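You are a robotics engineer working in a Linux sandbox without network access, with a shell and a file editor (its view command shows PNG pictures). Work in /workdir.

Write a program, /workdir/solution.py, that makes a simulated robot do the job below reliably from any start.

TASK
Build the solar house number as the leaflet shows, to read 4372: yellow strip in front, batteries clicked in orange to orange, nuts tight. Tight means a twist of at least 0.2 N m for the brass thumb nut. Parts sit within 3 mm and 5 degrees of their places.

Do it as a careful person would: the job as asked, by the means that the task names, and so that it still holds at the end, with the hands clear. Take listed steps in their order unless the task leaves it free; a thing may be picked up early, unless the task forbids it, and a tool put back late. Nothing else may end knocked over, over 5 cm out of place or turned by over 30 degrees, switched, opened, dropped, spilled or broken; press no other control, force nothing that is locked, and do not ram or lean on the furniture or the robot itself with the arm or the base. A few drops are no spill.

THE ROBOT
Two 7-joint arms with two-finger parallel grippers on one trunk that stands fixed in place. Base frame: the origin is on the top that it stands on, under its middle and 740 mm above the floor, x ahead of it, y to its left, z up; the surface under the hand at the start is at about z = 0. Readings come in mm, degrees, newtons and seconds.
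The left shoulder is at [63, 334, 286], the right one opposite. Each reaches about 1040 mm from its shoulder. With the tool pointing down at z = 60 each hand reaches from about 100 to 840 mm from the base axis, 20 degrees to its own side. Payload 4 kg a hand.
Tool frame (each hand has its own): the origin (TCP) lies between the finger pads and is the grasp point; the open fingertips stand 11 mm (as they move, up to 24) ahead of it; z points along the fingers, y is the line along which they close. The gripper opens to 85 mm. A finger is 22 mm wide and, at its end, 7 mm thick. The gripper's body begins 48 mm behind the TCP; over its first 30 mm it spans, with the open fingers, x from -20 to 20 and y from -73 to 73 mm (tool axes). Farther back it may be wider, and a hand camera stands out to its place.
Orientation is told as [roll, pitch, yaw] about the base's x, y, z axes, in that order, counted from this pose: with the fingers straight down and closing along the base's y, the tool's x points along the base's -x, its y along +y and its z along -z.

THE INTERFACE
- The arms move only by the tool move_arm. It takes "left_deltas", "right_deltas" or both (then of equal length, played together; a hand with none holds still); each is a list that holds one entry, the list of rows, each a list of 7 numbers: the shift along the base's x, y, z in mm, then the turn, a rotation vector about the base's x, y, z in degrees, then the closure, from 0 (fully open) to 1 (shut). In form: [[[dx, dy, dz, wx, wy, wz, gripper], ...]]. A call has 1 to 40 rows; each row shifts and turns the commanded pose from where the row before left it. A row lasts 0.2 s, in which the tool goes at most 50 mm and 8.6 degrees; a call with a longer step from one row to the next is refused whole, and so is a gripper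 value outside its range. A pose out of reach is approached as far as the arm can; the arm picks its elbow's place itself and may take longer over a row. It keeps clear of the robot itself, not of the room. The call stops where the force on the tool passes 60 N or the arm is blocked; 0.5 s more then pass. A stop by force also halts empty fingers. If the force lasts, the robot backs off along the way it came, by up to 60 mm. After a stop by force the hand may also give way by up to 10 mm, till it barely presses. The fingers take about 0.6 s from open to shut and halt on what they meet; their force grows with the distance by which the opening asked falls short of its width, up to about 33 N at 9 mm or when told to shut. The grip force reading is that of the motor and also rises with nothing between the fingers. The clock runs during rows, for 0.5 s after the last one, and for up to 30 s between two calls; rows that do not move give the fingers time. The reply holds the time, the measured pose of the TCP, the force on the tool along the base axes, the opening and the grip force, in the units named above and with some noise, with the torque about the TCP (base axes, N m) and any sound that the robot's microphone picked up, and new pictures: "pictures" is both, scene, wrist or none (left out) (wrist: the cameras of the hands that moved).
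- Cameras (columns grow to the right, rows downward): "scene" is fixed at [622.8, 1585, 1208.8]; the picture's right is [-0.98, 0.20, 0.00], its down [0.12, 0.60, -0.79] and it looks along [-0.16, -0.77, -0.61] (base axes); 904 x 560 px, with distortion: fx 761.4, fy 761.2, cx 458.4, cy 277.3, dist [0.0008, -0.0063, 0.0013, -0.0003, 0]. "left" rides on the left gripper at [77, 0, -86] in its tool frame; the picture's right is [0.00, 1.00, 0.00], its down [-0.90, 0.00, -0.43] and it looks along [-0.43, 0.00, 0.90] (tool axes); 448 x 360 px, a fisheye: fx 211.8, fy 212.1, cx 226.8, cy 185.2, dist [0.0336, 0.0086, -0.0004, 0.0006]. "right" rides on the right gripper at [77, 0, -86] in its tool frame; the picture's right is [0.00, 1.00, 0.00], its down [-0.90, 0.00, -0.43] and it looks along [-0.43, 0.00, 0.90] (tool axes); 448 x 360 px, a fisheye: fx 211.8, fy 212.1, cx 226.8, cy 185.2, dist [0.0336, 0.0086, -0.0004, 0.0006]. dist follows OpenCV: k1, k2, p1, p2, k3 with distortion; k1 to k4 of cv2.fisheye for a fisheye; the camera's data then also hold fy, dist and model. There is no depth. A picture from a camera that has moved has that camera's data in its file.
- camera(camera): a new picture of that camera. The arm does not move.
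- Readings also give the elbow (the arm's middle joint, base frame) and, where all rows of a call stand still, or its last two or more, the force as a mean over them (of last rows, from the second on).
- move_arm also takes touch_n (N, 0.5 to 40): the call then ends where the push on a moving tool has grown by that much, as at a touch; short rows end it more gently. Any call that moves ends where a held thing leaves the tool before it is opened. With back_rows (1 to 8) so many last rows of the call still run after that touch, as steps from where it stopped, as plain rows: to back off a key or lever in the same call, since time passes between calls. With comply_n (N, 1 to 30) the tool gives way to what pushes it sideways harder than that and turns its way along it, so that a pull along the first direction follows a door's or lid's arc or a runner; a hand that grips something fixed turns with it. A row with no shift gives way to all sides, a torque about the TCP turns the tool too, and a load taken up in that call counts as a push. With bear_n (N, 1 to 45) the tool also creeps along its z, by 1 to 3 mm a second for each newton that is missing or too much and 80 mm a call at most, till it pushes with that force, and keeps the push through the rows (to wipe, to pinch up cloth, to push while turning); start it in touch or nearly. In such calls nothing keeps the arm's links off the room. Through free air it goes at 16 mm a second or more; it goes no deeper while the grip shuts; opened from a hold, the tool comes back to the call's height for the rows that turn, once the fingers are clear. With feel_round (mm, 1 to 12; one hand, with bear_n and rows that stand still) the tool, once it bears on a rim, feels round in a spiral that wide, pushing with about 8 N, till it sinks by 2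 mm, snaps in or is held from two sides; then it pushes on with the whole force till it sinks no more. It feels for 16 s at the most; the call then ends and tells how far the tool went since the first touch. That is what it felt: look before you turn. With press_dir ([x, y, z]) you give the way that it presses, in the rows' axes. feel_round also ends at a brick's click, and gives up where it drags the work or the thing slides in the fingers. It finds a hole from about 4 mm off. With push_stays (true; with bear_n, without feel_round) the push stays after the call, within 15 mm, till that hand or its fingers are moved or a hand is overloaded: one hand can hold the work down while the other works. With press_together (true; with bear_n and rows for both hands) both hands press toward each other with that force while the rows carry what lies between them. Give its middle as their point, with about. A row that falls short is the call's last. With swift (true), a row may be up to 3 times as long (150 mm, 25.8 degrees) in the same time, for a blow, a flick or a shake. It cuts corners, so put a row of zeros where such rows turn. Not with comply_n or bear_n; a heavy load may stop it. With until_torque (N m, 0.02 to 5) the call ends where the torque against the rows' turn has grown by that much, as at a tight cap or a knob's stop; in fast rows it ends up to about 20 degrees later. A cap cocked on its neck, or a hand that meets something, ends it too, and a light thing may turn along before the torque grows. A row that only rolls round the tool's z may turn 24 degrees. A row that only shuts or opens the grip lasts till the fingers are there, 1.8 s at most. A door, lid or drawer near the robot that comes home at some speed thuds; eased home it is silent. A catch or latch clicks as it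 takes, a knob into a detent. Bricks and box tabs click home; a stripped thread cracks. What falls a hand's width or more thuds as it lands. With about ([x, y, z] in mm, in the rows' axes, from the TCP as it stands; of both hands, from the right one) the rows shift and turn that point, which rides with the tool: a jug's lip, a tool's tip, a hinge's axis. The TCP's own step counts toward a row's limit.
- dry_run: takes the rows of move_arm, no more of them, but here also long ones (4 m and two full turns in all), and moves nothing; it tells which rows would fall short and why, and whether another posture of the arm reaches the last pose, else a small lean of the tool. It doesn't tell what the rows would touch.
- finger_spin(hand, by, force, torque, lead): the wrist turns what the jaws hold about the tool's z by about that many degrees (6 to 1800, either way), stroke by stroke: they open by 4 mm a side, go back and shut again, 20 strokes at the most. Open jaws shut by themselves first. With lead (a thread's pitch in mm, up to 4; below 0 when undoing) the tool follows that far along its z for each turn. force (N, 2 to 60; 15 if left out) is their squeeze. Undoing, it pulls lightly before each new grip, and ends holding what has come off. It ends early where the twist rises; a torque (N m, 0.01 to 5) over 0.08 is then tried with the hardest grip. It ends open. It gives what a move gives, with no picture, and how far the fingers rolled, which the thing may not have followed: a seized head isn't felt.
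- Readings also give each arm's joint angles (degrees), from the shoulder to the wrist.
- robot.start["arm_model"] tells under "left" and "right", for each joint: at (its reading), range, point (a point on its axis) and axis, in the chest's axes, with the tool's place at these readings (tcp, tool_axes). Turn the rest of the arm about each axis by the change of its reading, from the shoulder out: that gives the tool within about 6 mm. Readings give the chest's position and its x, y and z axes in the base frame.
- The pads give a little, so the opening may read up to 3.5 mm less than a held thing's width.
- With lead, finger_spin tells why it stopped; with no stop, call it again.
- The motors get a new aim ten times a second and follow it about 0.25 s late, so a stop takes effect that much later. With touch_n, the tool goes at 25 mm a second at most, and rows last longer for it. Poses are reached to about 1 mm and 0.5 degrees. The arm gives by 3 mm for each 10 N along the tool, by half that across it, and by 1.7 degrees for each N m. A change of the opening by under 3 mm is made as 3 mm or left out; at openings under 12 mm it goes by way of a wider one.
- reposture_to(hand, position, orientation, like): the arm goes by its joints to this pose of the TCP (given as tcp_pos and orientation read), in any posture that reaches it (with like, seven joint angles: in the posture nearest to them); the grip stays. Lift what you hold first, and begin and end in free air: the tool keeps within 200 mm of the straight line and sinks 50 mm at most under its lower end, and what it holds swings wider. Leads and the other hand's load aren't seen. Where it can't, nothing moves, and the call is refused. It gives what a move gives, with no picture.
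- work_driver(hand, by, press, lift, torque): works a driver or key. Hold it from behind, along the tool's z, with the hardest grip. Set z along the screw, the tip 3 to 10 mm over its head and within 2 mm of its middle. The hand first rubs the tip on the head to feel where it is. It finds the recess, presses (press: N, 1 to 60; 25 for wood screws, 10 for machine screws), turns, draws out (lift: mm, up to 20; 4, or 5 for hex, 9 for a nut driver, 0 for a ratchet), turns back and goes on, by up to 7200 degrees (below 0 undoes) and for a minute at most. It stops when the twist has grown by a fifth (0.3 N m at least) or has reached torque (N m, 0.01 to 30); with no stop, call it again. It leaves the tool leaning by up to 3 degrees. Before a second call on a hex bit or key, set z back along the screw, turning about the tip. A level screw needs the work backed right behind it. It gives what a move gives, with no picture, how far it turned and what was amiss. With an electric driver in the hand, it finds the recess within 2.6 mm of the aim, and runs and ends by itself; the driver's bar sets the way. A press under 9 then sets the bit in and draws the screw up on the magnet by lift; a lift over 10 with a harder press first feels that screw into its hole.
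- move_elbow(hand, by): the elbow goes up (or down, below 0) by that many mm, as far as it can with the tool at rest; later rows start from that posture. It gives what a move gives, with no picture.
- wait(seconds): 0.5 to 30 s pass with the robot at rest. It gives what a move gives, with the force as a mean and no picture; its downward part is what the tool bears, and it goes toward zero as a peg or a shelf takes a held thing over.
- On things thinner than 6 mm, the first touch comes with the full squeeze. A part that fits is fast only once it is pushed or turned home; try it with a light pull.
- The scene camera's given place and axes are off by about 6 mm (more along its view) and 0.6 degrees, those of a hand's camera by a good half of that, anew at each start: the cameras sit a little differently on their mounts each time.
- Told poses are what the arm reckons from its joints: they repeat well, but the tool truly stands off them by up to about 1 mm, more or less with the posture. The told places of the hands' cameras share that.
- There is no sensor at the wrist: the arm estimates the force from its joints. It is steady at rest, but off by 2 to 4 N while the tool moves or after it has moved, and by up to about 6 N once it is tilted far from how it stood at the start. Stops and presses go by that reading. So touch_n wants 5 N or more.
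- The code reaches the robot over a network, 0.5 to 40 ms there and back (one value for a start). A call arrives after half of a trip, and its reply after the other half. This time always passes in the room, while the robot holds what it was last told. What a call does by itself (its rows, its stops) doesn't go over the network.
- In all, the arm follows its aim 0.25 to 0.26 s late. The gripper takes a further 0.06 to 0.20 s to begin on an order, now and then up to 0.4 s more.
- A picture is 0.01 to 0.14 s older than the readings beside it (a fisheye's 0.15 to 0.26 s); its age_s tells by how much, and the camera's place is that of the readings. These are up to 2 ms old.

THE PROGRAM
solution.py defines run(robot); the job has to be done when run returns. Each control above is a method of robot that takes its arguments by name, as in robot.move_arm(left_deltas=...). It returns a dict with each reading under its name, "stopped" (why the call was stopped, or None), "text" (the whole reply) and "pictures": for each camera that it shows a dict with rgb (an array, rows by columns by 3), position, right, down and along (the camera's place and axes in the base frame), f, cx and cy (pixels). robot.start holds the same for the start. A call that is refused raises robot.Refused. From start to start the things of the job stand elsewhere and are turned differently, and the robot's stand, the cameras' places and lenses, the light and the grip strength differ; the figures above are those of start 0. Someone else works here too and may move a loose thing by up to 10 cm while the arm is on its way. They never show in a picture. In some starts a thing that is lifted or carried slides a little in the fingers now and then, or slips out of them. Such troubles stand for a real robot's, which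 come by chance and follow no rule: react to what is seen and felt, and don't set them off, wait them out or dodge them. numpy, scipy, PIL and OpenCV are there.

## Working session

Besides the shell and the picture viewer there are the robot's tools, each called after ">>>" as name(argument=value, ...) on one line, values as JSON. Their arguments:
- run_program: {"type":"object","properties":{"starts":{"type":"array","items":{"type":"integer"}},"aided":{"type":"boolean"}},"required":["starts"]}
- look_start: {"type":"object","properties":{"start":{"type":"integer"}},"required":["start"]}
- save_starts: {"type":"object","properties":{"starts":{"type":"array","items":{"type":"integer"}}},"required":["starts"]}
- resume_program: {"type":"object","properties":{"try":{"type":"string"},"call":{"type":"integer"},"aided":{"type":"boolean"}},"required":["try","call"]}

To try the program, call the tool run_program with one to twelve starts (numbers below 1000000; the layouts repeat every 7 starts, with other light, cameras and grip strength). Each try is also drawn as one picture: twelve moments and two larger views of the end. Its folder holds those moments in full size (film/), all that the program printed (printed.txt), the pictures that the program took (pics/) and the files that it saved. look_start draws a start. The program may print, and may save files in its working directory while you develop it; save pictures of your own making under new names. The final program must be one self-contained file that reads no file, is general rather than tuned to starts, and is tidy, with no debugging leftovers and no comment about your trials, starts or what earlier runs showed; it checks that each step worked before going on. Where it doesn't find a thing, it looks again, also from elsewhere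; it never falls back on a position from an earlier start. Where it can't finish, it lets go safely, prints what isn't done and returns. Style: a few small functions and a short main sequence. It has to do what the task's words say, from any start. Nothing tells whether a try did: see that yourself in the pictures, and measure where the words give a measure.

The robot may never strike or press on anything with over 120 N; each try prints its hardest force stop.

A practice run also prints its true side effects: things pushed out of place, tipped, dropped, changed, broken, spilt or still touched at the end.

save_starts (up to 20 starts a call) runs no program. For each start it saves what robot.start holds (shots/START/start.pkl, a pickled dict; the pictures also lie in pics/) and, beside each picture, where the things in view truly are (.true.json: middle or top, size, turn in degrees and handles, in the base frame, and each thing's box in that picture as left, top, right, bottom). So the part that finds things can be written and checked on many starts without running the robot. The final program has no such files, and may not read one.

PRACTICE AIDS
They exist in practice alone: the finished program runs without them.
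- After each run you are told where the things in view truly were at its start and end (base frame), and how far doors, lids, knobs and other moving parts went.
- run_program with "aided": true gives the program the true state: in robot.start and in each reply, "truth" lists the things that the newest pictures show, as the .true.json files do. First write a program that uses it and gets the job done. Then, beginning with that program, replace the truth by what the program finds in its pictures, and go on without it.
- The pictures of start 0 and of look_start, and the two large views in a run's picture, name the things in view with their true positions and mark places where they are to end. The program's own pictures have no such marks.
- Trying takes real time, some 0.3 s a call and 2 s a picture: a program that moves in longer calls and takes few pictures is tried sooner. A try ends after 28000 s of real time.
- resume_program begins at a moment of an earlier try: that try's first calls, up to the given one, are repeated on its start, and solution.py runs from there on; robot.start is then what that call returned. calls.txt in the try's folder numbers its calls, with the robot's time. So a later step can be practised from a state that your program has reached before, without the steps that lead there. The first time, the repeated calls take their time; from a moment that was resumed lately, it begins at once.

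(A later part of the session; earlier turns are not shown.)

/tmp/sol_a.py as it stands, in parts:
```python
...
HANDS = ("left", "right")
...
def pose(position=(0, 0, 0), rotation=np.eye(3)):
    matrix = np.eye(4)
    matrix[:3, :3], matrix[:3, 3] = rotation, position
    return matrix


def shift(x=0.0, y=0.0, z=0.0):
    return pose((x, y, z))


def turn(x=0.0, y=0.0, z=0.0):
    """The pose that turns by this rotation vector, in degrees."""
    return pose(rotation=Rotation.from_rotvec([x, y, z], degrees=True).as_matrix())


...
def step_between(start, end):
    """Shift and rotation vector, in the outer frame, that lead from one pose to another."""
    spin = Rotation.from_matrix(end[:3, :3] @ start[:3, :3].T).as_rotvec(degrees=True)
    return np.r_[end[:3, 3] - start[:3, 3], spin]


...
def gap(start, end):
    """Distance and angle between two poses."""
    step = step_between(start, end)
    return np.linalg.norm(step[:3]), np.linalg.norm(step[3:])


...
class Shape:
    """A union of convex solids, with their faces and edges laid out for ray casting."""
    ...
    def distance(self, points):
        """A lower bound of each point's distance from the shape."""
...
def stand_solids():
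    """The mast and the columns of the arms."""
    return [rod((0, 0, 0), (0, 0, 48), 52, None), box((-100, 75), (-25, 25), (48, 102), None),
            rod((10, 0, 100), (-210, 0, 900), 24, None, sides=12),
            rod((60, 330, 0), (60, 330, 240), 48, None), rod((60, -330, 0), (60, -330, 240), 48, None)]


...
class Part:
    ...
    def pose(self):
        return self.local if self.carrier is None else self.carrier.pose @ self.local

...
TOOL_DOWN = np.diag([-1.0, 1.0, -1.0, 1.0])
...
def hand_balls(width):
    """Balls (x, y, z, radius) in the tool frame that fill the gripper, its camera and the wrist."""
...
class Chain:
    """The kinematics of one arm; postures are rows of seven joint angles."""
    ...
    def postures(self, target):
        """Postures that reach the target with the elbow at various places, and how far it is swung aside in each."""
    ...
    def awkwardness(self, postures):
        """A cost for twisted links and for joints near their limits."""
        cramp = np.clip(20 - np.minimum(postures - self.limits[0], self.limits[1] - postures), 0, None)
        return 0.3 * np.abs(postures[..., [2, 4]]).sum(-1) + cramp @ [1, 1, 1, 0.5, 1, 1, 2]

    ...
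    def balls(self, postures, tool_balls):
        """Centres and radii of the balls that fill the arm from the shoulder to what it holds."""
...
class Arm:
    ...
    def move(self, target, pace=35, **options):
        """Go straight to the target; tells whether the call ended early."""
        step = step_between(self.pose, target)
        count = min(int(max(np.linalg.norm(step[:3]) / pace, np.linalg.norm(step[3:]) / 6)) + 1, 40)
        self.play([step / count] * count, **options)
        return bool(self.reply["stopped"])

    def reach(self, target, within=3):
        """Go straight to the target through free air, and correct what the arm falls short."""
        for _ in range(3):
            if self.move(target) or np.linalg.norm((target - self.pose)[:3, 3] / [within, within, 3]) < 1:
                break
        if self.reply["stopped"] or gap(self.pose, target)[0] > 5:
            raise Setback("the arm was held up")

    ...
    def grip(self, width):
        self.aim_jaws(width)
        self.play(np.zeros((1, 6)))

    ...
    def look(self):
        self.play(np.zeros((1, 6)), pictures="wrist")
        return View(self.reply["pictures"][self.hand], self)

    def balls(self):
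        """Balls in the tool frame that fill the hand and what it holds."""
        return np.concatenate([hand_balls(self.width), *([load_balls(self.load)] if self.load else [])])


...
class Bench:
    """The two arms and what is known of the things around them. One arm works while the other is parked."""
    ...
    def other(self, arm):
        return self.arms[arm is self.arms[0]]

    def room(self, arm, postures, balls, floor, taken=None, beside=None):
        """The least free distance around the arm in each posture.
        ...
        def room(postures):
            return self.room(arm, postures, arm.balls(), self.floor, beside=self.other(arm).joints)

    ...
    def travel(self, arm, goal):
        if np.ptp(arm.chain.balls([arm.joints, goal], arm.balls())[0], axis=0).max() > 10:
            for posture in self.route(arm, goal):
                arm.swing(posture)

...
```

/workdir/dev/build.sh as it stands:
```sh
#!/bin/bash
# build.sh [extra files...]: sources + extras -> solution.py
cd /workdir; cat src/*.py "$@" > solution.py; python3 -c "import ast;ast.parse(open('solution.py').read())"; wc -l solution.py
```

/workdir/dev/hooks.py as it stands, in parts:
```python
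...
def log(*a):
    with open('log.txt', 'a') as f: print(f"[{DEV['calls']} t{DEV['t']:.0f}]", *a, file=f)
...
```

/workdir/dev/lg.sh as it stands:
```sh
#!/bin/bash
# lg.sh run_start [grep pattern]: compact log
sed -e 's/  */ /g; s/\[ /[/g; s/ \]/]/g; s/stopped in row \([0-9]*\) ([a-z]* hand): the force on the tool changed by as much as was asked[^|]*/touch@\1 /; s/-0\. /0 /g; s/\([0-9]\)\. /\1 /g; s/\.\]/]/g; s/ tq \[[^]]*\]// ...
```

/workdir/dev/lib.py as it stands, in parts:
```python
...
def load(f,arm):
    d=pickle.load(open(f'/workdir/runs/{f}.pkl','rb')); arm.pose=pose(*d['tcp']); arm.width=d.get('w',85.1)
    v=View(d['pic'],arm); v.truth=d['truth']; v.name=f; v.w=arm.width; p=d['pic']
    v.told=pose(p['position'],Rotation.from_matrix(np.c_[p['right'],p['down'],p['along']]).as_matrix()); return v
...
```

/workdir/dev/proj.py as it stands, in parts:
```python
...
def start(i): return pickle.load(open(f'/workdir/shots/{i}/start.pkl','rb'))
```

```bash
cd /workdir; dev/lg.sh 020_start2 . 200 | sed -n '/===== battery 1/,$p' | head -34; sed -n '178,192p' runs/020_start2/calls.txt; echo; dev/lg.sh 020_start0 . 200 | sed -n '/===== rail/,/===== battery 1/p' | grep -v reply;  dev/lg.sh 020_start5 . 200 | sed -n '/===== rail/,/===== battery 2/p' | grep -v -e reply -e route
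```

```text
[147 t294] ===== battery 1
[147 t294] pick battery left lean 0 [97 30 0 87 0 63 -116]
[148 t295] route left [61 10 7 119 -2 51 19] -> [97 30 0 87 0 63 -116] vias 1 cpu 0.8
[152 t306] fit v32 battery 0.91 d[0 0.8 0 0 0 1] err [0.9 0.1 0] yaw 0.9 tilt 0
[154 t308] fit v33 battery 0.74 d[-0.4 -0.1 0 0 0 0.4] err [0.5 0.1 0] yaw 1.3 tilt 0
[157 t314] route left [98 30 1 87 0 63 -117] -> [52 5 0 125 0 51 20] vias 1 cpu 0.5
[162 t326] fit v34 battery 0.83 d[-0.2 0 0 0 -0.1 0] err [0.3 0.7 0.2] yaw 0.5 tilt 0
[162 t326] fit v34 frame nan d[0.4 -0.3 0 0 0 -0] err [0.9 1.2 -0.5] yaw 0.2 tilt 0 ; rail 0.99 d[0 0 0.4 0 0 -0] err [-0.1 1.5 0.4] yaw 0.2 tilt 0
[165 t329] fit v35 battery 0.92 d[0 0 0 0 -0.1 0] err [-0.2 0.3 -0.1] yaw -0.0 tilt 0
[165 t329] fit v35 frame 0.13 d[-0.7 0.2 0 0 0 0.1] err [0.5 0.6 -0.5] yaw 0.4 tilt 0 ; rail 0.99 d[0 0.1 -0.1 0 0 -0.1] err [-0.5 1.1 0.3] yaw 0.3 tilt 0
[169 t334] reply left [230.4 110.9 147.6] f [0.2, -0.9, -3.2] w 13.7 | touch@10 | 
[170 t335] reply left [230.6 110.9 146.1] f [-0.1, -1.6, -1.6] w 13.7 | touch@4 | heard: snap
[170 t335] touch 9 height 1.20 aside before [0.66 -0.06] after [0.66 -0.06] f [-0.1 -1.6 -1.6]
[175 t341] reply left [230.5 108.7 154.3] f [-1.9, -0.6, 1.2] w 0.0 | touch@11 | 
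[175 t341] touch 38 height -1.23 aside before [-0.35 -0.26] after [-0.15 -0.66] f [-1.9 -0.6 1.2]
[178 t344] ===== battery 2
[178 t344] pick battery left lean 10 [100 38 0 73 9 74 58]
[179 t345] route left [49 5 -2 125 0 50 20] -> [100 38 0 73 9 74 58] vias 2 cpu 0.9
[186 t354] fit v37 battery 0.97 d[-0.4 0.7 0 0 0 0.7] err [0.5 0.5 0] yaw -0.5 tilt 0
[189 t357] SETBACK the arm was held up
[191 t358] pick battery left lean 10 [100 38 0 73 9 74 57]
[192 t359] route left [94 39 -11 73 16 74 53] -> [100 38 0 73 9 74 57] vias 1 cpu 0.1
[198 t364] fit v38 battery 0.94 d[-0.2 0.2 0 0 0 0.2] err [0.6 0.3 0] yaw -0.4 tilt 0
[201 t366] SETBACK the arm was held up
[203 t368] pick battery left lean 10 [100 38 0 73 9 74 57]
[204 t369] route left [96 39 -8 73 14 74 54] -> [100 38 0 73 9 74 57] vias 1 cpu 0.1
[211 t375] SETBACK the arm was held up
[212 t376] pick battery left lean 10 [100 38 0 73 9 74 57]
[214 t377] fit v39 battery 0.94 d[0 0.1 0 0 0 -0.2] err [0.6 0.2 0] yaw -0.5 tilt 0
[217 t380] SETBACK the arm was held up
[219 t382] pick battery left lean 10 [100 38 0 73 9 74 57]
[221 t384] fit v40 battery 0.92 d[0 -0.5 0 0 0 0.5] err [0.7 0.7 0] yaw -0.1 tilt 0
[224 t386] SETBACK the arm was held up
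[226 t388] pick battery left lean 10 [100 38 0 73 9 74 57]
178 343.5 s move_arm
179 344.7 s move_arm
180 348.1 s reposture_to
181 350.1 s reposture_to
182 350.8 s move_arm
183 351.5 s move_arm
184 352.2 s move_arm
185 353.4 s move_arm
186 354.1 s move_arm
187 355.1 s move_arm
188 355.8 s move_arm
189 356.6 s move_arm
190 357.5 s move_arm
191 358.4 s move_arm
192 359.4 s move_arm

[102 t192] ===== rail
[102 t192] pick rail right lean 0 [72 56 0 37 0 87 -29]
[103 t194] route left [35 13 -4 115 0 52 94] -> [-110 -15 0 97 0 99 0] vias 0 cpu 0.1
[106 t202] route right [0 -15 0 97 0 99 0] -> [72 56 0 37 0 87 -29] vias 0 cpu 0.1
[109 t208] fit v25 rail 0.97 d[-0.1 0.3 0 0 0 -0.1] err [-0.3 1.3 -0] yaw 0.3 tilt 0
[111 t210] fit v26 rail 0.97 d[-0.1 -0.1 0 0 0 0] err [-0.2 1.3 -0] yaw 0.3 tilt 0
[114 t216] route right [72 56 -1 37 1 87 -29] -> [66 52 0 46 0 82 -19] vias 1 cpu 0.2
[117 t219] fit v27 rail 0.94 d[-0.2 0.1 1.3 0.2 -0.3 0.1] err [0.3 1.8 0.3] yaw -0.5 tilt 0
[117 t219] fit v27 frame 0.64 d[0.9 -0.9 0 0 0 0.2] err [0.1 0.6 -0.5] yaw -0.0 tilt 0
[120 t222] fit v28 rail 0.95 d[0 0 0.3 0 0.1 -0] err [0.5 0.9 0.1] yaw -0.0 tilt 1
[125 t227] touch 10 height 11.28 aside before [-0.34 -0.15] after [0.86 0.45] f [0.7 1.5 0.8]
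[128 t229] fit v29 rail 0.49 d[-0.6 0 -0.5 -0.2 -1.2 0.3] err [0.8 1.3 -0.3] yaw -0.3 tilt 4
[128 t229] SLID [-0.4 0 -0.2 -0.1 -4.5 0.1] err [0 1.2 -0.7] yaw -0.1 tilt 4
[131 t238] touch 10 height 11.04 aside before [-0.12 -0.34] after [0.68 0.36] f [-0.4 1.6 0.6]
[134 t240] fit v30 rail 0.44 d[-1.1 0.1 -0.5 -0.1 -1 0.4] err [1.7 1.1 0.2] yaw -0.4 tilt 5
[134 t240] SLID [-0.4 0 -0.5 0 -5.3 -0] err [0.2 1 0.1] yaw -0.0 tilt 5
[138 t250] touch 10 height 10.92 aside before [0.22 -0.11] after [-0.18 -0.21] f [0.5 1.2 0.7]
[141 t252] fit v31 rail 0.34 d[-0.9 0 -0.1 -0.2 -1.3 0.4] err [1.5 1.6 -0.9] yaw -0.4 tilt 4
[141 t252] SLID [-0.3 -0.1 -0.6 0.3 -5 0.1] err [0.4 1.6 -0.4] yaw -0.0 tilt 4
[146 t262] touch 10 height 22.54 aside before [0.68 0.18] after [0.58 0.08] f [0.1 2.1 1.7]
[149 t265] fit v32 rail 0.96 d[0 0 -0.1 0.1 -0.4 0] err [0 0.7 0] yaw 0.3 tilt 0
[154 t270] touch 10 height 10.04 aside before [-0.87 0.5] after [0.03 0.4] f [0.6 0.6 -0.4]
[157 t272] fit v33 rail 0.52 d[0.7 0 -0.5 0.2 1.7 -0.2] err [0 1.2 -0.1] yaw 0.3 tilt 4
[157 t272] SLID [0.3 0 -0.1 -0.1 3.9 -0.1] err [0.7 1.2 -0.6] yaw 0.1 tilt 4
[160 t282] touch 10 height -0.74 aside before [0.05 0.13] after [0.45 0.63] f [2.7 5.4 2.3]
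[162 t284] ===== battery 1
[120 t244] ===== rail
[120 t244] pick rail right lean 0 [77 51 0 47 0 82 6]
[129 t265] fit v31 rail 0.98 d[-0.1 -0.1 0 0 0 0] err [-0.2 1.7 0] yaw -0.3 tilt 0
[131 t268] fit v32 rail 0.98 d[-0.1 -0.1 0 0 0 -0] err [-0.2 1.6 0] yaw -0.3 tilt 0
[136 t276] fit v33 rail 0.97 d[0.8 0 0.2 0.1 -0.4 -0] err [0.1 1.7 -0.2] yaw -0.4 tilt 0
[136 t276] fit v33 frame 0.86 d[1.3 0 0 0 0 0.2] err [-0.1 0.8 -0.5] yaw -0.2 tilt 0
[139 t279] fit v34 rail 0.97 d[0 0 0 0.1 0 0] err [0.3 1.2 -0.3] yaw -0.4 tilt 0
[142 t282] touch 10 height 11.54 aside before [0 0] after [0.6 0.6] f [1.7 0 -1.3]
[145 t285] fit v35 rail 0.46 d[-0.6 0.1 -0.6 -0.1 -0.9 0.3] err [1.1 1.3 0.1] yaw 0.1 tilt 5
[145 t285] SLID [-0.5 0 -0.3 0.1 -5.1 -0] err [0.2 1.2 -0.2] yaw 0.4 tilt 5
[149 t295] touch 10 height 11.85 aside before [0.18 -0.06] after [0.58 0.24] f [1.1 1.2 -1.1]
[152 t299] fit v36 rail 0.39 d[-0.9 0 -0.2 -0.1 -0.6 0.4] err [1.7 1 -0.6] yaw -0.5 tilt 5
[152 t299] SLID [-0.4 0 -0.5 0 -5.2 0] err [0.4 1 -0.3] yaw -0.2 tilt 5
[156 t310] touch 10 height -0.22 aside before [0.21 -0.05] after [-0.29 -0.65] f [2.2 -0.2 -1.9]
[158 t312] ===== battery 1
[158 t312] pick battery left lean 0 [72 4 0 125 0 51 124]
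[166 t334] fit v37 battery 0.96 d[-1 0.3 0 0 0 -0.5] err [-0.1 0.4 -0] yaw -0.9 tilt 0
[168 t336] fit v38 battery 0.69 d[0.2 0.2 0 0 0 1.2] err [0.1 0.7 -0] yaw 0.3 tilt 0
[176 t354] fit v39 battery 0.67 d[0.6 -0.2 0.3 0 0.1 0] err [1.6 -0.6 -0.3] yaw -0.5 tilt 1
[176 t354] fit v39 frame 0.60 d[-0.5 0.7 0 0 0 -0.1] err [-0.6 0.2 -0.5] yaw -0.3 tilt 0 ; rail 0.96 d[-0.1 -0.1 -0.2 0 0 -0] err [0 1.3 -0.2] yaw -0.3 tilt 0
[179 t357] fit v40 battery 0.60 d[0.1 0.2 0 0 0 0] err [0.5 0.3 0.3] yaw -0.5 tilt 0
[179 t357] SLID [-0.5 0.2 1.1 0 -3.1 0] err [1 0.3 -0.7] yaw -0.5 tilt 0
[179 t357] fit v40 frame nan d[0 0 0 0 0 -0.1] err [-0.6 0.2 -0.5] yaw -0.4 tilt 0 ; rail 0.92 d[0 -0.1 -0.2 0 0 0] err [0 1.3 -0.4] yaw -0.4 tilt 0
[182 t366] touch 9 height 2.97 aside before [-0.33 0.01] after [-0.23 -0.69] f [1.7 0 -0.5]
[188 t374] touch 38 height 8.43 aside before [-0.38 -0.06] after [0.72 0.24] f [1.4 -0.2 4.5]
[195 t381] SETBACK the battery did not click in
[196 t382] fit v42 battery 0.42 d[0.3 -0.1 0.1 0 0 -0] err [-0.3 0 0.7] yaw -0.9 tilt 13
[196 t382] SLID [-1.5 -0.1 2.1 0 10.3 0] err [1.3 -0.1 -1.5] yaw -0.9 tilt 13
[196 t382] fit v42 frame 0.77 d[-0.7 0.2 0 0 0 -0.2] err [-0.7 -0.5 -0.5] yaw -0.6 tilt 0 ; rail 0.97 d[0 -0.5 -0.1 0 0 0.1] err [0.8 1.2 -0.5] yaw 0.5 tilt 0
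[199 t389] fit v43 battery 0.68 d[-0.1 0 0 0 0 0] err [2.1 0.2 -1.5] yaw -0.2 tilt 2
[199 t389] fit v43 frame 0.76 d[-0.2 -0.1 0 0 0 -0] err [-0.5 -0.7 -0.5] yaw -0.6 tilt 0 ; rail 0.95 d[-0.4 0.1 0 0 0 -0.1] err [0.5 1.2 -0.6] yaw 0.5 tilt 0
[202 t393] touch 9 height 4.19 aside before [-0.14 0.18] after [-0.54 -1.42] f [0.2 -1.7 1.1]
[207 t400] touch 38 height -0.12 aside before [-0.09 0.22] after [0.71 0.72] f [0.2 1.5 3.3]
[210 t402] ===== battery 2
```

```bash
cd /workdir; cat > dev/x1.py <<'E'

# ---- experiment: how near the robot lets itself come to its own body
def run(robot):
    b = Bench(robot); L, R = b.arms; out = []
    def go(arm, T):
        P, sw = arm.chain.postures(T); c = sw + arm.chain.awkwardness(P) + 0.1 * np.abs(P - arm.joints).max(1) - np.minimum(b.room(arm, P, arm.balls(), 100, beside=b.other(arm).joints), 30) * 5
        b.travel(arm, P[c.argmin()])
    def probe(label, arm, start, end):
        try: go(arm, start)
        except Exception as e: log(label, 'no start', e); return
        step = step_between(arm.pose, end); n = 30; q0 = arm.joints
        rows = [[*map(float, step / n), arm.closure]] * n
        d = robot.dry_run(**{arm.hand + '_deltas': [rows]})
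        for _ in range(2): arm.move(end, 12)
        log(label, arm.pose[:3, 3].round(), arm.joints.round(), '|', d['text'][:330].replace('\n', ' / '))
        out.append((label, arm.hand, arm.joints, b.other(arm).joints, arm.width, gap(arm.pose, end))); pickle.dump(out, open('probe.pkl', 'wb'))
        arm.move(start)
    b.floor = 130
    for arm in b.arms: arm.reach(shift(z=max(0, 400 - arm.pose[2, 3])) @ arm.pose)
    park = lambda arm, r, z: shift(*arm.chain.shoulder[:2], z) @ turn(z=110 * np.sign(arm.chain.shoulder[1]) + 180) @ shift(x=-r) @ TOOL_DOWN
    down = lambda x, y, z, yaw, lean=(0, 0): shift(x, y, z) @ turn(*lean) @ turn(z=yaw) @ TOOL_DOWN
    L.grip(32); R.grip(32); go(R, park(R, 380, 380))
    for z in (60, 200):
        for yaw in (0, 90, 180, -90): probe(f'other z{z} yaw{yaw}', L, down(170, -130, z + 100 * (z < 100), yaw), down(60, -330, z, yaw) @ shift(z=-40 * (z < 100)))
    for yaw in (0, 180): probe(f'round mast yaw{yaw}', L, down(150, -150, 200, yaw), down(-150, -200, 200, yaw))
    for yaw in (0, 90, 180): probe(f'mast front yaw{yaw}', L, down(220, 0, 170, yaw), down(0, 0, 120, yaw))
    for yaw in (0, 180): probe(f'mast side yaw{yaw}', L, down(100, 110, 170, yaw), down(-150, 40, 170, yaw))
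    for yaw, lean in ((0, (0, 0)), (180, (0, 0)), (0, (0, 30)), (180, (0, 30)), (90, (0, 45)), (90, (-30, 0))): probe(f'own yaw{yaw} {lean}', L, down(330, 330, 180, yaw, lean), down(60, 330, 160, yaw, lean))
    # the two hands facing each other, and at a right angle
    go(L, down(400, 330, 400, 0)); L.grip(16); R.grip(44)
    for tilt, roll in ((90, 90), (90, 0), (45, 90)):
        TL, TR = shift(380, 0, 380) @ turn(x=-tilt) @ TOOL_DOWN, shift(380, 0, 380) @ turn(x=tilt) @ turn(z=roll) @ TOOL_DOWN
        if tilt == 45: L.grip(60); R.grip(27); TL, TR = shift(380, 0, 380) @ turn(x=-45) @ turn(z=90) @ TOOL_DOWN @ shift(z=-16), shift(380, 0, 380) @ turn(x=45) @ TOOL_DOWN @ shift(z=-38)
        else: TL, TR = TL @ shift(z=-24), TR @ shift(z=-24)
        try:
            go(L, TL); probe(f'hands {tilt} {roll}', R, TR @ shift(z=-130), TR); log('want', TR[:3, 3].round()); R.look()
            R.reach(TR @ shift(z=-200))
        except Exception as e: log('hands', e)
E
dev/build.sh dev/hooks.py dev/x1.py
```

```text
1469 solution.py
```

>>> run_program(starts=[2], aided=true)

```text
start 2: the program ran to its end; ended at 394 s after 189 calls; force stops 1, the hardest at 60 N; side effects: none; picture: runs/021_start2/film.png
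truly, at the start (base frame, mm): house number frame middle [250.0, 48.0, 65.0], turned -72.0 degrees; number four tile middle [337.0, 372.0, 53.0], turned -91.0 degrees; number three tile middle [226.0, 335.0, 53.0], turned -91.0 degrees; number seven tile middle [338.0, 452.0, 53.0], turned -91.0 degrees; number two tile middle [228.0, 491.0, 53.0], turned -91.0 degrees; lamp rail middle [108.0, 58.0, 11.0], turned -92.0 degrees; solar panel hood middle [278.0, -310.0, 12.0], turned -87.0 degrees; solar light battery middle [0.0, -156.0, 13.0], turned 19.0 degrees; solar light battery middle [14.0, -196.0, 13.0], turned -161.0 degrees; solar light battery middle [28.0, -235.0, 13.0], turned 19.0 degrees; brass thumb nut middle [124.0, -264.0, 8.0], turned -116.0 degrees; brass thumb nut middle [6.0, -393.0, 8.0], turned -109.0 degrees; leaflet middle [531.0, 50.0, 133.0], turned -88.0 degrees; number five tile middle [227.0, 413.0, 53.0], turned -91.0 degrees; grooved tile rack middle [283.0, 413.0, 11.0], turned -91.0 degrees
truly, at the end (base frame, mm): house number frame middle [250.0, 48.0, 65.0], turned -72.0 degrees; number four tile middle [337.0, 372.0, 53.0], turned -91.0 degrees; number three tile middle [226.0, 335.0, 53.0], turned -91.0 degrees; number seven tile middle [338.0, 452.0, 53.0], turned -91.0 degrees; number two tile middle [228.0, 491.0, 53.0], turned -91.0 degrees; lamp rail middle [108.0, 58.0, 11.0], turned -92.0 degrees; solar panel hood middle [278.0, -310.0, 12.0], turned -87.0 degrees; solar light battery middle [0.0, -156.0, 13.0], turned 19.0 degrees; solar light battery middle [14.0, -196.0, 13.0], turned -161.0 degrees; solar light battery middle [28.0, -235.0, 13.0], turned 19.0 degrees; brass thumb nut middle [124.0, -264.0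, 8.0], turned -116.0 degrees; brass thumb nut middle [6.0, -393.0, 8.0], turned -109.0 degrees; leaflet middle [471.0, 16.0, 133.0], turned -77.0 degrees
```

```bash
cd /workdir; dev/lg.sh 021_start2 . 330 | grep -v route; cat > /tmp/probe.py <<'E'
import sys; sys.path.insert(0,'/workdir/dev'); from off import *
S=pickle.load(open('/workdir/shots/2/start.pkl','rb')); ch={h:Chain(S['arm_model'][h],S['chest position']) for h in HANDS}
for label,h,q,q2,w,g in pickle.load(open(sys.argv[1],'rb')):
    c,r=ch[h].balls([q],hand_balls(w)); o=[k for k in HANDS if k!=h][0]; c2,r2=ch[o].balls([q2],hand_balls(32)); c,c2=c[0],c2[0]
    D=np.linalg.norm(c[:,None]-c2,axis=2)-r[:,None]-r2; i,j=np.unravel_index(D.argmin(),D.shape); t='other %d-%d %.0f'%(i,j,D.min())
    D=np.linalg.norm(c[12:,None]-c[:6],axis=2)-r[12:,None]-r[:6]; i,j=np.unravel_index(D.argmin(),D.shape); t+=' self %d-%d %.0f'%(i+12,j,D.min())
    for n,s in zip(('foot','box','mast','colL','colR'),stand_solids()):
        D=Shape([s]).distance(c[3:])-r[3:]
        if D.min()<70: t+=' %s %d %.0f'%(n,D.argmin()+3,D.min())
    print(label,'short %.0f'%g[0],t)
E
python3 /tmp/probe.py runs/021_start2/probe.pkl
```

```text
[11 t23] other z60 yaw0 [116 -228 130] [84 43 0 76 0 61 96] | left hand would fall short: row 16, 17, 18, 19, 20, 21, 22, 23, 24, 25, 26, 27, 28, 29, 30 (row 16: the arm would meet the other arm; short by 8.0 mm and 0.0 degrees; no clear posture reaches the last pose from here)
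[16 t33] other z60 yaw90 [126 -210 136] [82 40 -2 80 1 59 6] | left hand would fall short: row 13, 14, 15, 16, 17, 18, 19, 20, 21, 22, 23, 24, 25, 26, 27, 28, 29, 30 (row 13: the arm would meet the other arm; short by 8.0 mm and 0.0 degrees; no clear posture reaches the last pose from here)
[22 t44] other z60 yaw180 [116 -229 130] [84 43 0 76 0 61 -84] | left hand would fall short: row 16, 17, 18, 19, 20, 21, 22, 23, 24, 25, 26, 27, 28, 29, 30 (row 16: the arm would meet the robot's body; short by 8.0 mm and 0.0 degrees; no clear posture reaches the last pose from here)
[27 t55] other z60 yaw-90 [112 -235 128] [100 46 29 76 -22 64 -159] | left hand would fall short: row 17, 18, 19, 20, 21, 22, 23, 24, 25, 26, 27, 28, 29, 30 (row 17: the arm would meet the other arm; short by 8.0 mm and 0.0 degrees; no clear posture reaches the last pose from here)
[36 t77] other z200 yaw0 [117 -226 200] [84 39 0 71 0 70 96] | left hand would fall short: row 15, 16, 17, 18, 19, 20, 21, 22, 23, 24, 25, 26, 27, 28, 29, 30 (row 15: the arm would meet the other arm; short by 5.0 mm and 0.0 degrees; no clear posture reaches the last pose from here)
[41 t87] other z200 yaw90 [128 -206 200] [81 36 -2 75 1 68 6] | left hand would fall short: row 12, 13, 14, 15, 16, 17, 18, 19, 20, 21, 22, 23, 24, 25, 26, 27, 28, 29, 30 (row 12: the arm would meet the other arm; short by 5.0 mm and 0.0 degrees; no clear posture reaches the last pose from here)
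[46 t98] other z200 yaw180 [117 -226 200] [84 39 1 71 0 70 -84] | left hand would fall short: row 15, 16, 17, 18, 19, 20, 21, 22, 23, 24, 25, 26, 27, 28, 29, 30 (row 15: the arm would meet the other arm; short by 5.0 mm and 0.0 degrees; no clear posture reaches the last pose from here)
[51 t108] other z200 yaw-90 [113 -233 200] [92 40 15 69 -10 72 -167] | left hand would fall short: row 16, 17, 18, 19, 20, 21, 22, 23, 24, 25, 26, 27, 28, 29, 30 (row 16: the arm would meet the other arm; short by 4.0 mm and 0.0 degrees; no clear posture reaches the last pose from here)
[59 t134] round mast yaw0 [-151 -200 200] [100 42 -24 67 16 73 58] | every row is in reach
[65 t154] round mast yaw180 [-150 -200 201] [101 42 -21 67 14 73 -121] | every row is in reach
[73 t175] mast front yaw0 [81 0 139] [81 18 -7 122 3 40 90] | left hand would fall short: row 20, 21, 22, 23, 24, 25, 26, 27, 28, 29, 30 (row 20: the arm would meet the robot's body; short by 7.0 mm and 0.0 degrees; no clear posture reaches the last pose from here)
[78 t187] mast front yaw90 [61 0 134] [84 18 -7 122 3 40 -3] | left hand would fall short: row 23, 24, 25, 26, 27, 28, 29, 30 (row 23: the arm would meet the robot's body; short by 7.0 mm and 0.0 degrees; no clear posture reaches the last pose from here)
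[83 t199] mast front yaw180 [45 0 130] [89 19 -5 123 3 39 -95] | left hand would fall short: row 25, 26, 27, 28, 29, 30 (row 25: the arm would meet the robot's body; short by 7.0 mm and 0.0 degrees; no clear posture reaches the last pose from here)
[90 t215] mast side yaw0 [-9 79 170] [93 6 -13 130 2 44 73] | left hand would fall short: row 14, 15, 16, 17, 18, 19, 20, 21, 22, 23, 24, 25, 26, 27, 28, 29, 30 (row 14: the arm would meet the robot's body; short by 8.0 mm and 0.0 degrees; another posture of the arm reaches the last pose)
[97 t232] mast side yaw180 [-8 80 170] [92 6 -14 130 2 44 -107] | left hand would fall short: row 14, 15, 16, 17, 18, 19, 20, 21, 22, 23, 24, 25, 26, 27, 28, 29, 30 (row 14: the arm would meet the robot's body; short by 8.0 mm and 0.0 degrees; no clear posture reaches the last pose from here; it does with the tool turned by [11.
[103 t247] own yaw0 (0, 0) [215 329 171] [158 11 169 144 -3 46 -167] | left hand would fall short: row 11, 15, 16, 17, 18, 19, 20, 21, 22, 23, 24, 25, 26, 27, 28, 29, 30 (row 11: the arm would meet the robot's body; short by 7.0 mm and 0.0 degrees; no clear posture reaches the last pose from here)
[110 t264] own yaw180 (0, 0) [198 330 171] [-44 -15 -32 145 -10 48 19] | left hand would fall short: row 15, 16, 17, 18, 19, 20, 21, 22, 23, 24, 25, 26, 27, 28, 29, 30 (row 15: joint 4 at its end (1 is at the shoulder); short by 7.0 mm and 0.0 degrees; no clear posture reaches the last pose from here)
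[117 t282] own yaw0 (0, 30) [153 330 166] [22 11 26 137 -3 63 -174] | left hand would fall short: row 21, 22, 23, 24, 25, 26, 27, 28, 29, 30 (row 21: the arm would meet the robot's body; short by 9.0 mm and 0.0 degrees; no clear posture reaches the last pose from here)
[124 t300] own yaw180 (0, 30) [138 330 167] [-1 9 -1 139 0 62 -0] | left hand would fall short: row 22, 23, 24, 25, 26, 27, 28, 29, 30 (row 22: the arm would meet the robot's body; short by 7.0 mm and 0.0 degrees; no clear posture reaches the last pose from here)
[129 t312] own yaw90 (0, 45) [151 330 166] [-3 25 -3 130 1 71 89] | left hand would fall short: row 21, 22, 23, 24, 25, 26, 27, 28, 29, 30 (row 21: the arm would meet the robot's body; short by 9.0 mm and 0.0 degrees; no clear posture reaches the last pose from here)
[134 t322] own yaw90 (-30, 0) [175 330 168] [-48 4 6 145 -21 58 160] | left hand would fall short: row 18, 19, 20, 21, 22, 23, 24, 25, 26, 27, 28, 29, 30 (row 18: the arm would meet the robot's body; short by 8.0 mm and 0.0 degrees; no clear posture reaches the last pose from here)
[142 t338] reply left [673.2 300.5 354] f [-7.8, -0.5, 3.2] w 13.2 | stopped (left hand): the force on the tool passed its limit at 60 N (the readings are from after the stop); th | stops so far: 1, the hardest at 60 N
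[142 t338] SETBACK the arm was held up
[142 t338] hands the arm was held up
[143 t341] reply left [602.6 119.5 346.3] f [-1.5, -0.9, -0.8] w 16.1 | None | stops so far: 1, the hardest at 60 N
[144 t344] reply left [380.1 24.2 379.9] f [-2.0, -3.4, 0.2] w 16.1 | None | stops so far: 1, the hardest at 60 N
[145 t348] reply right [322.9 -486.6 313.6] f [1.6, -1.0, 1.2] w 44.4 | None | stops so far: 1, the hardest at 60 N
[146 t352] reply right [380.1 -153.9 380.1] f [2.3, 1.5, 0.6] w 44.4 | None | stops so far: 1, the hardest at 60 N
[147 t354] reply right [379.6 -24.2 379.8] f [2.5, 1.2, 3.7] w 44.4 | None | stops so far: 1, the hardest at 60 N
[148 t355] reply right [380.7 -24 379.9] f [1.8, 1.2, 2.2] w 44.4 | None | stops so far: 1, the hardest at 60 N
[148 t355] hands 90 0 [381 -24 380] [-7 26 -8 128 -89 87 -116] | every row is in reach
[149 t356] reply right [379.1 -154.5 379.9] f [2.7, 3.4, 2.7] w 44.4 | None | stops so far: 1, the hardest at 60 N
[149 t356] want [380 -24 380]
[150 t357] reply right [379.3 -154.5 379.9] f [2.3, 3.7, 2.4] w 44.4 | None | stops so far: 1, the hardest at 60 N
[151 t358] reply right [379.8 -223.2 380.1] f [2.8, 3.3, 2.8] w 44.4 | None | stops so far: 1, the hardest at 60 N
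[152 t359] reply left [380.1 24 379.9] f [-2.1, -3.4, 0.3] w 60.4 | None | stops so far: 1, the hardest at 60 N
[153 t360] reply right [380.1 -223.1 379.9] f [3.1, 3.4, 2.2] w 27.6 | None | stops so far: 1, the hardest at 60 N
[154 t364] reply left [650.6 139.1 353] f [-4.3, -1.3, 1.7] w 60.4 | None | stops so far: 1, the hardest at 60 N
[155 t367] reply left [609.2 217.1 298.8] f [-1.6, 0.8, 2.4] w 60.4 | None | stops so far: 1, the hardest at 60 N
[156 t370] reply left [379.8 11.5 391.1] f [-5.0, -1.9, 0.0] w 60.4 | None | stops so far: 1, the hardest at 60 N
[157 t374] reply right [336.6 -162.5 352.8] f [3.8, 0.6, 1.1] w 27.6 | None | stops so far: 1, the hardest at 60 N
[158 t377] reply right [313.3 -140.3 365.3] f [1.8, 1.1, -1.4] w 27.6 | None | stops so far: 1, the hardest at 60 N
[159 t380] reply right [310.7 -132.4 412.6] f [0.7, 1.4, -1.8] w 27.6 | None | stops so far: 1, the hardest at 60 N
[160 t384] reply right [330.5 -131.4 468.5] f [1.0, 1.1, -0.8] w 27.6 | None | stops so far: 1, the hardest at 60 N
[161 t387] reply right [380.2 -119.2 498.7] f [0.7, 0.7, 1.4] w 27.6 | None | stops so far: 1, the hardest at 60 N
[162 t390] reply right [380.1 -26.5 406.7] f [1.1, 2.2, 2.9] w 27.6 | None | stops so far: 1, the hardest at 60 N
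[163 t390] reply right [379.9 -26.6 407.4] f [0.5, 1.6, 1.5] w 27.6 | None | stops so far: 1, the hardest at 60 N
[163 t390] hands 45 90 [380 -27 407] [123 -26 82 103 -12 53 150] | every row is in reach
[164 t392] reply right [379.4 -119.1 498.9] f [1.7, 2.2, -0.1] w 27.6 | None | stops so far: 1, the hardest at 60 N
[164 t392] want [380 -27 407]
[165 t393] reply right [379.5 -119 498.7] f [1.8, 2.4, 0.0] w 27.6 | None | stops so far: 1, the hardest at 60 N
[166 t394] reply right [380 -167.9 548.6] f [0.8, 1.9, 0.5] w 27.6 | None | stops so far: 1, the hardest at 60 N
other z60 yaw0 short 120 other 19-0 -12 self 15-5 249 colR 27 16
other z60 yaw90 short 142 other 18-0 -12 self 15-5 245 mast 5 43 colR 16 8
other z60 yaw180 short 120 other 13-0 11 self 15-5 249 colR 35 16
other z60 yaw-90 short 112 other 13-0 3 self 15-5 249 mast 6 45 colR 13 16
other z200 yaw0 short 119 other 19-1 1 self 15-5 246 mast 5 44 colR 27 18
other z200 yaw90 short 141 other 16-0 -2 self 15-5 243 mast 5 60 colR 16 37
other z200 yaw180 short 118 other 35-0 6 self 15-5 246 mast 5 43 colR 35 18
other z200 yaw-90 short 110 other 12-0 5 self 15-5 247 mast 9 66 colR 26 32
round mast yaw0 short 1 other 12-0 142 self 15-5 247 mast 8 8
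round mast yaw180 short 1 other 18-1 99 self 15-5 247 mast 8 6
mast front yaw0 short 83 other 19-0 220 self 15-2 181 box 31 13 mast 16 -18
mast front yaw90 short 63 other 16-0 174 self 15-2 181 foot 31 63 box 31 9 mast 35 -9
mast front yaw180 short 46 other 18-0 219 self 15-2 181 foot 28 59 box 28 5 mast 12 -2
mast side yaw0 short 147 other 27-0 297 self 15-2 138 box 20 55 mast 27 -2
mast side yaw180 short 147 other 35-0 297 self 19-1 131 box 28 55 mast 35 -1
own yaw0 (0, 0) short 155 other 1-0 532 self 16-0 -5 colL 16 18
own yaw180 (0, 0) short 139 other 6-5 521 self 12-0 33 colL 12 51
own yaw0 (0, 30) short 94 other 1-0 535 self 16-0 -9 colL 31 28
own yaw180 (0, 30) short 78 other 0-0 536 self 12-0 26 colL 28 12
own yaw90 (0, 45) short 92 other 16-0 522 self 35-0 36 colL 31 11
own yaw90 (-30, 0) short 115 other 0-0 536 self 18-1 4 colL 35 13
hands 90 0 short 1 other 31-23 4 self 15-3 154
hands 45 90 short 1 other 31-33 8 self 15-5 226
```

```bash
cd /workdir; python3 - <<'E'
import pickle,numpy as np
pickle.dump([('L2',"left",np.array(q,float),np.array([-106,-15,3,97,1,99,-1.]),32,(0,0)) for q in ([94,39,-11,73,16,74,53],[96,39,-8,73,14,74,54],[100,38,0,73,9,74,58],[97,30,0,87,0,63,-116])],open('/tmp/p.pkl','wb'))
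E
python3 /tmp/probe.py /tmp/p.pkl
cat > dev/moved.py <<'E'
"""Which things changed place between pictures (aided runs)."""
import sys,glob,pickle,numpy as np
for run in sys.argv[1:]:
    last={}; out=[]
    for f in sorted(glob.glob(run+'/v*.pkl')):
        d=pickle.load(open(f,'rb'))
        for t in d['truth'] or []:
            n=t['name']; c=np.array(t['centre'])
            if any(k in n for k in ('battery','nut')): continue
            if n in last and np.linalg.norm(c-last[n])>6 and abs(c[2]-last[n][2])<3 and c[2]<140 and np.linalg.norm(c[:2]-d['tool'][:2,3])>25: out.append('%s t%.0f %s->%s'%(n,d['t'],last[n].round(),c.round()))
            last[n]=c
    print(run,out)
E
python3 dev/moved.py runs/01[6-9]_* runs/02*; ls runs/021_start2/pics | head -30
```

```text
L2 short 0 other 15-2 20 self 15-5 240 mast 8 62 colR 27 32
L2 short 0 other 15-2 23 self 15-5 240 mast 8 55 colR 27 35
L2 short 0 other 15-2 22 self 15-5 240 mast 8 46 colR 27 34
L2 short 0 other 11-4 30 self 15-5 234 mast 8 68
runs/016_start20 []
runs/016_start21 []
runs/016_start22 []
runs/016_start23 []
runs/016_start24 []
runs/016_start25 []
runs/016_start26 []
runs/016_start27 []
runs/016_start28 []
runs/016_start29 []
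runs/016_start30 []
runs/016_start31 []
runs/017_start20 []
runs/017_start21 []
runs/017_start22 []
runs/017_start23 []
runs/017_start24 []
runs/017_start25 []
runs/017_start26 []
runs/018_start2 []
runs/018_start3 []
runs/018_start5 []
runs/019_start1 []
runs/019_start2 []
runs/019_start3 []
runs/019_start5 []
runs/020_start0 []
runs/020_start1 []
runs/020_start2 []
runs/020_start4 []
runs/020_start5 []
runs/020_start6 ['cell rest t377 [120.  32.   4.]->[113.  30.   4.]']
runs/021_start2 ['leaflet t393 [531.  50. 133.]->[471.  16. 133.]']
000_left.json
000_left.png
000_right.json
000_right.png
000_scene.json
000_scene.png
209_right.json
209_right.png
226_right.json
226_right.png
```

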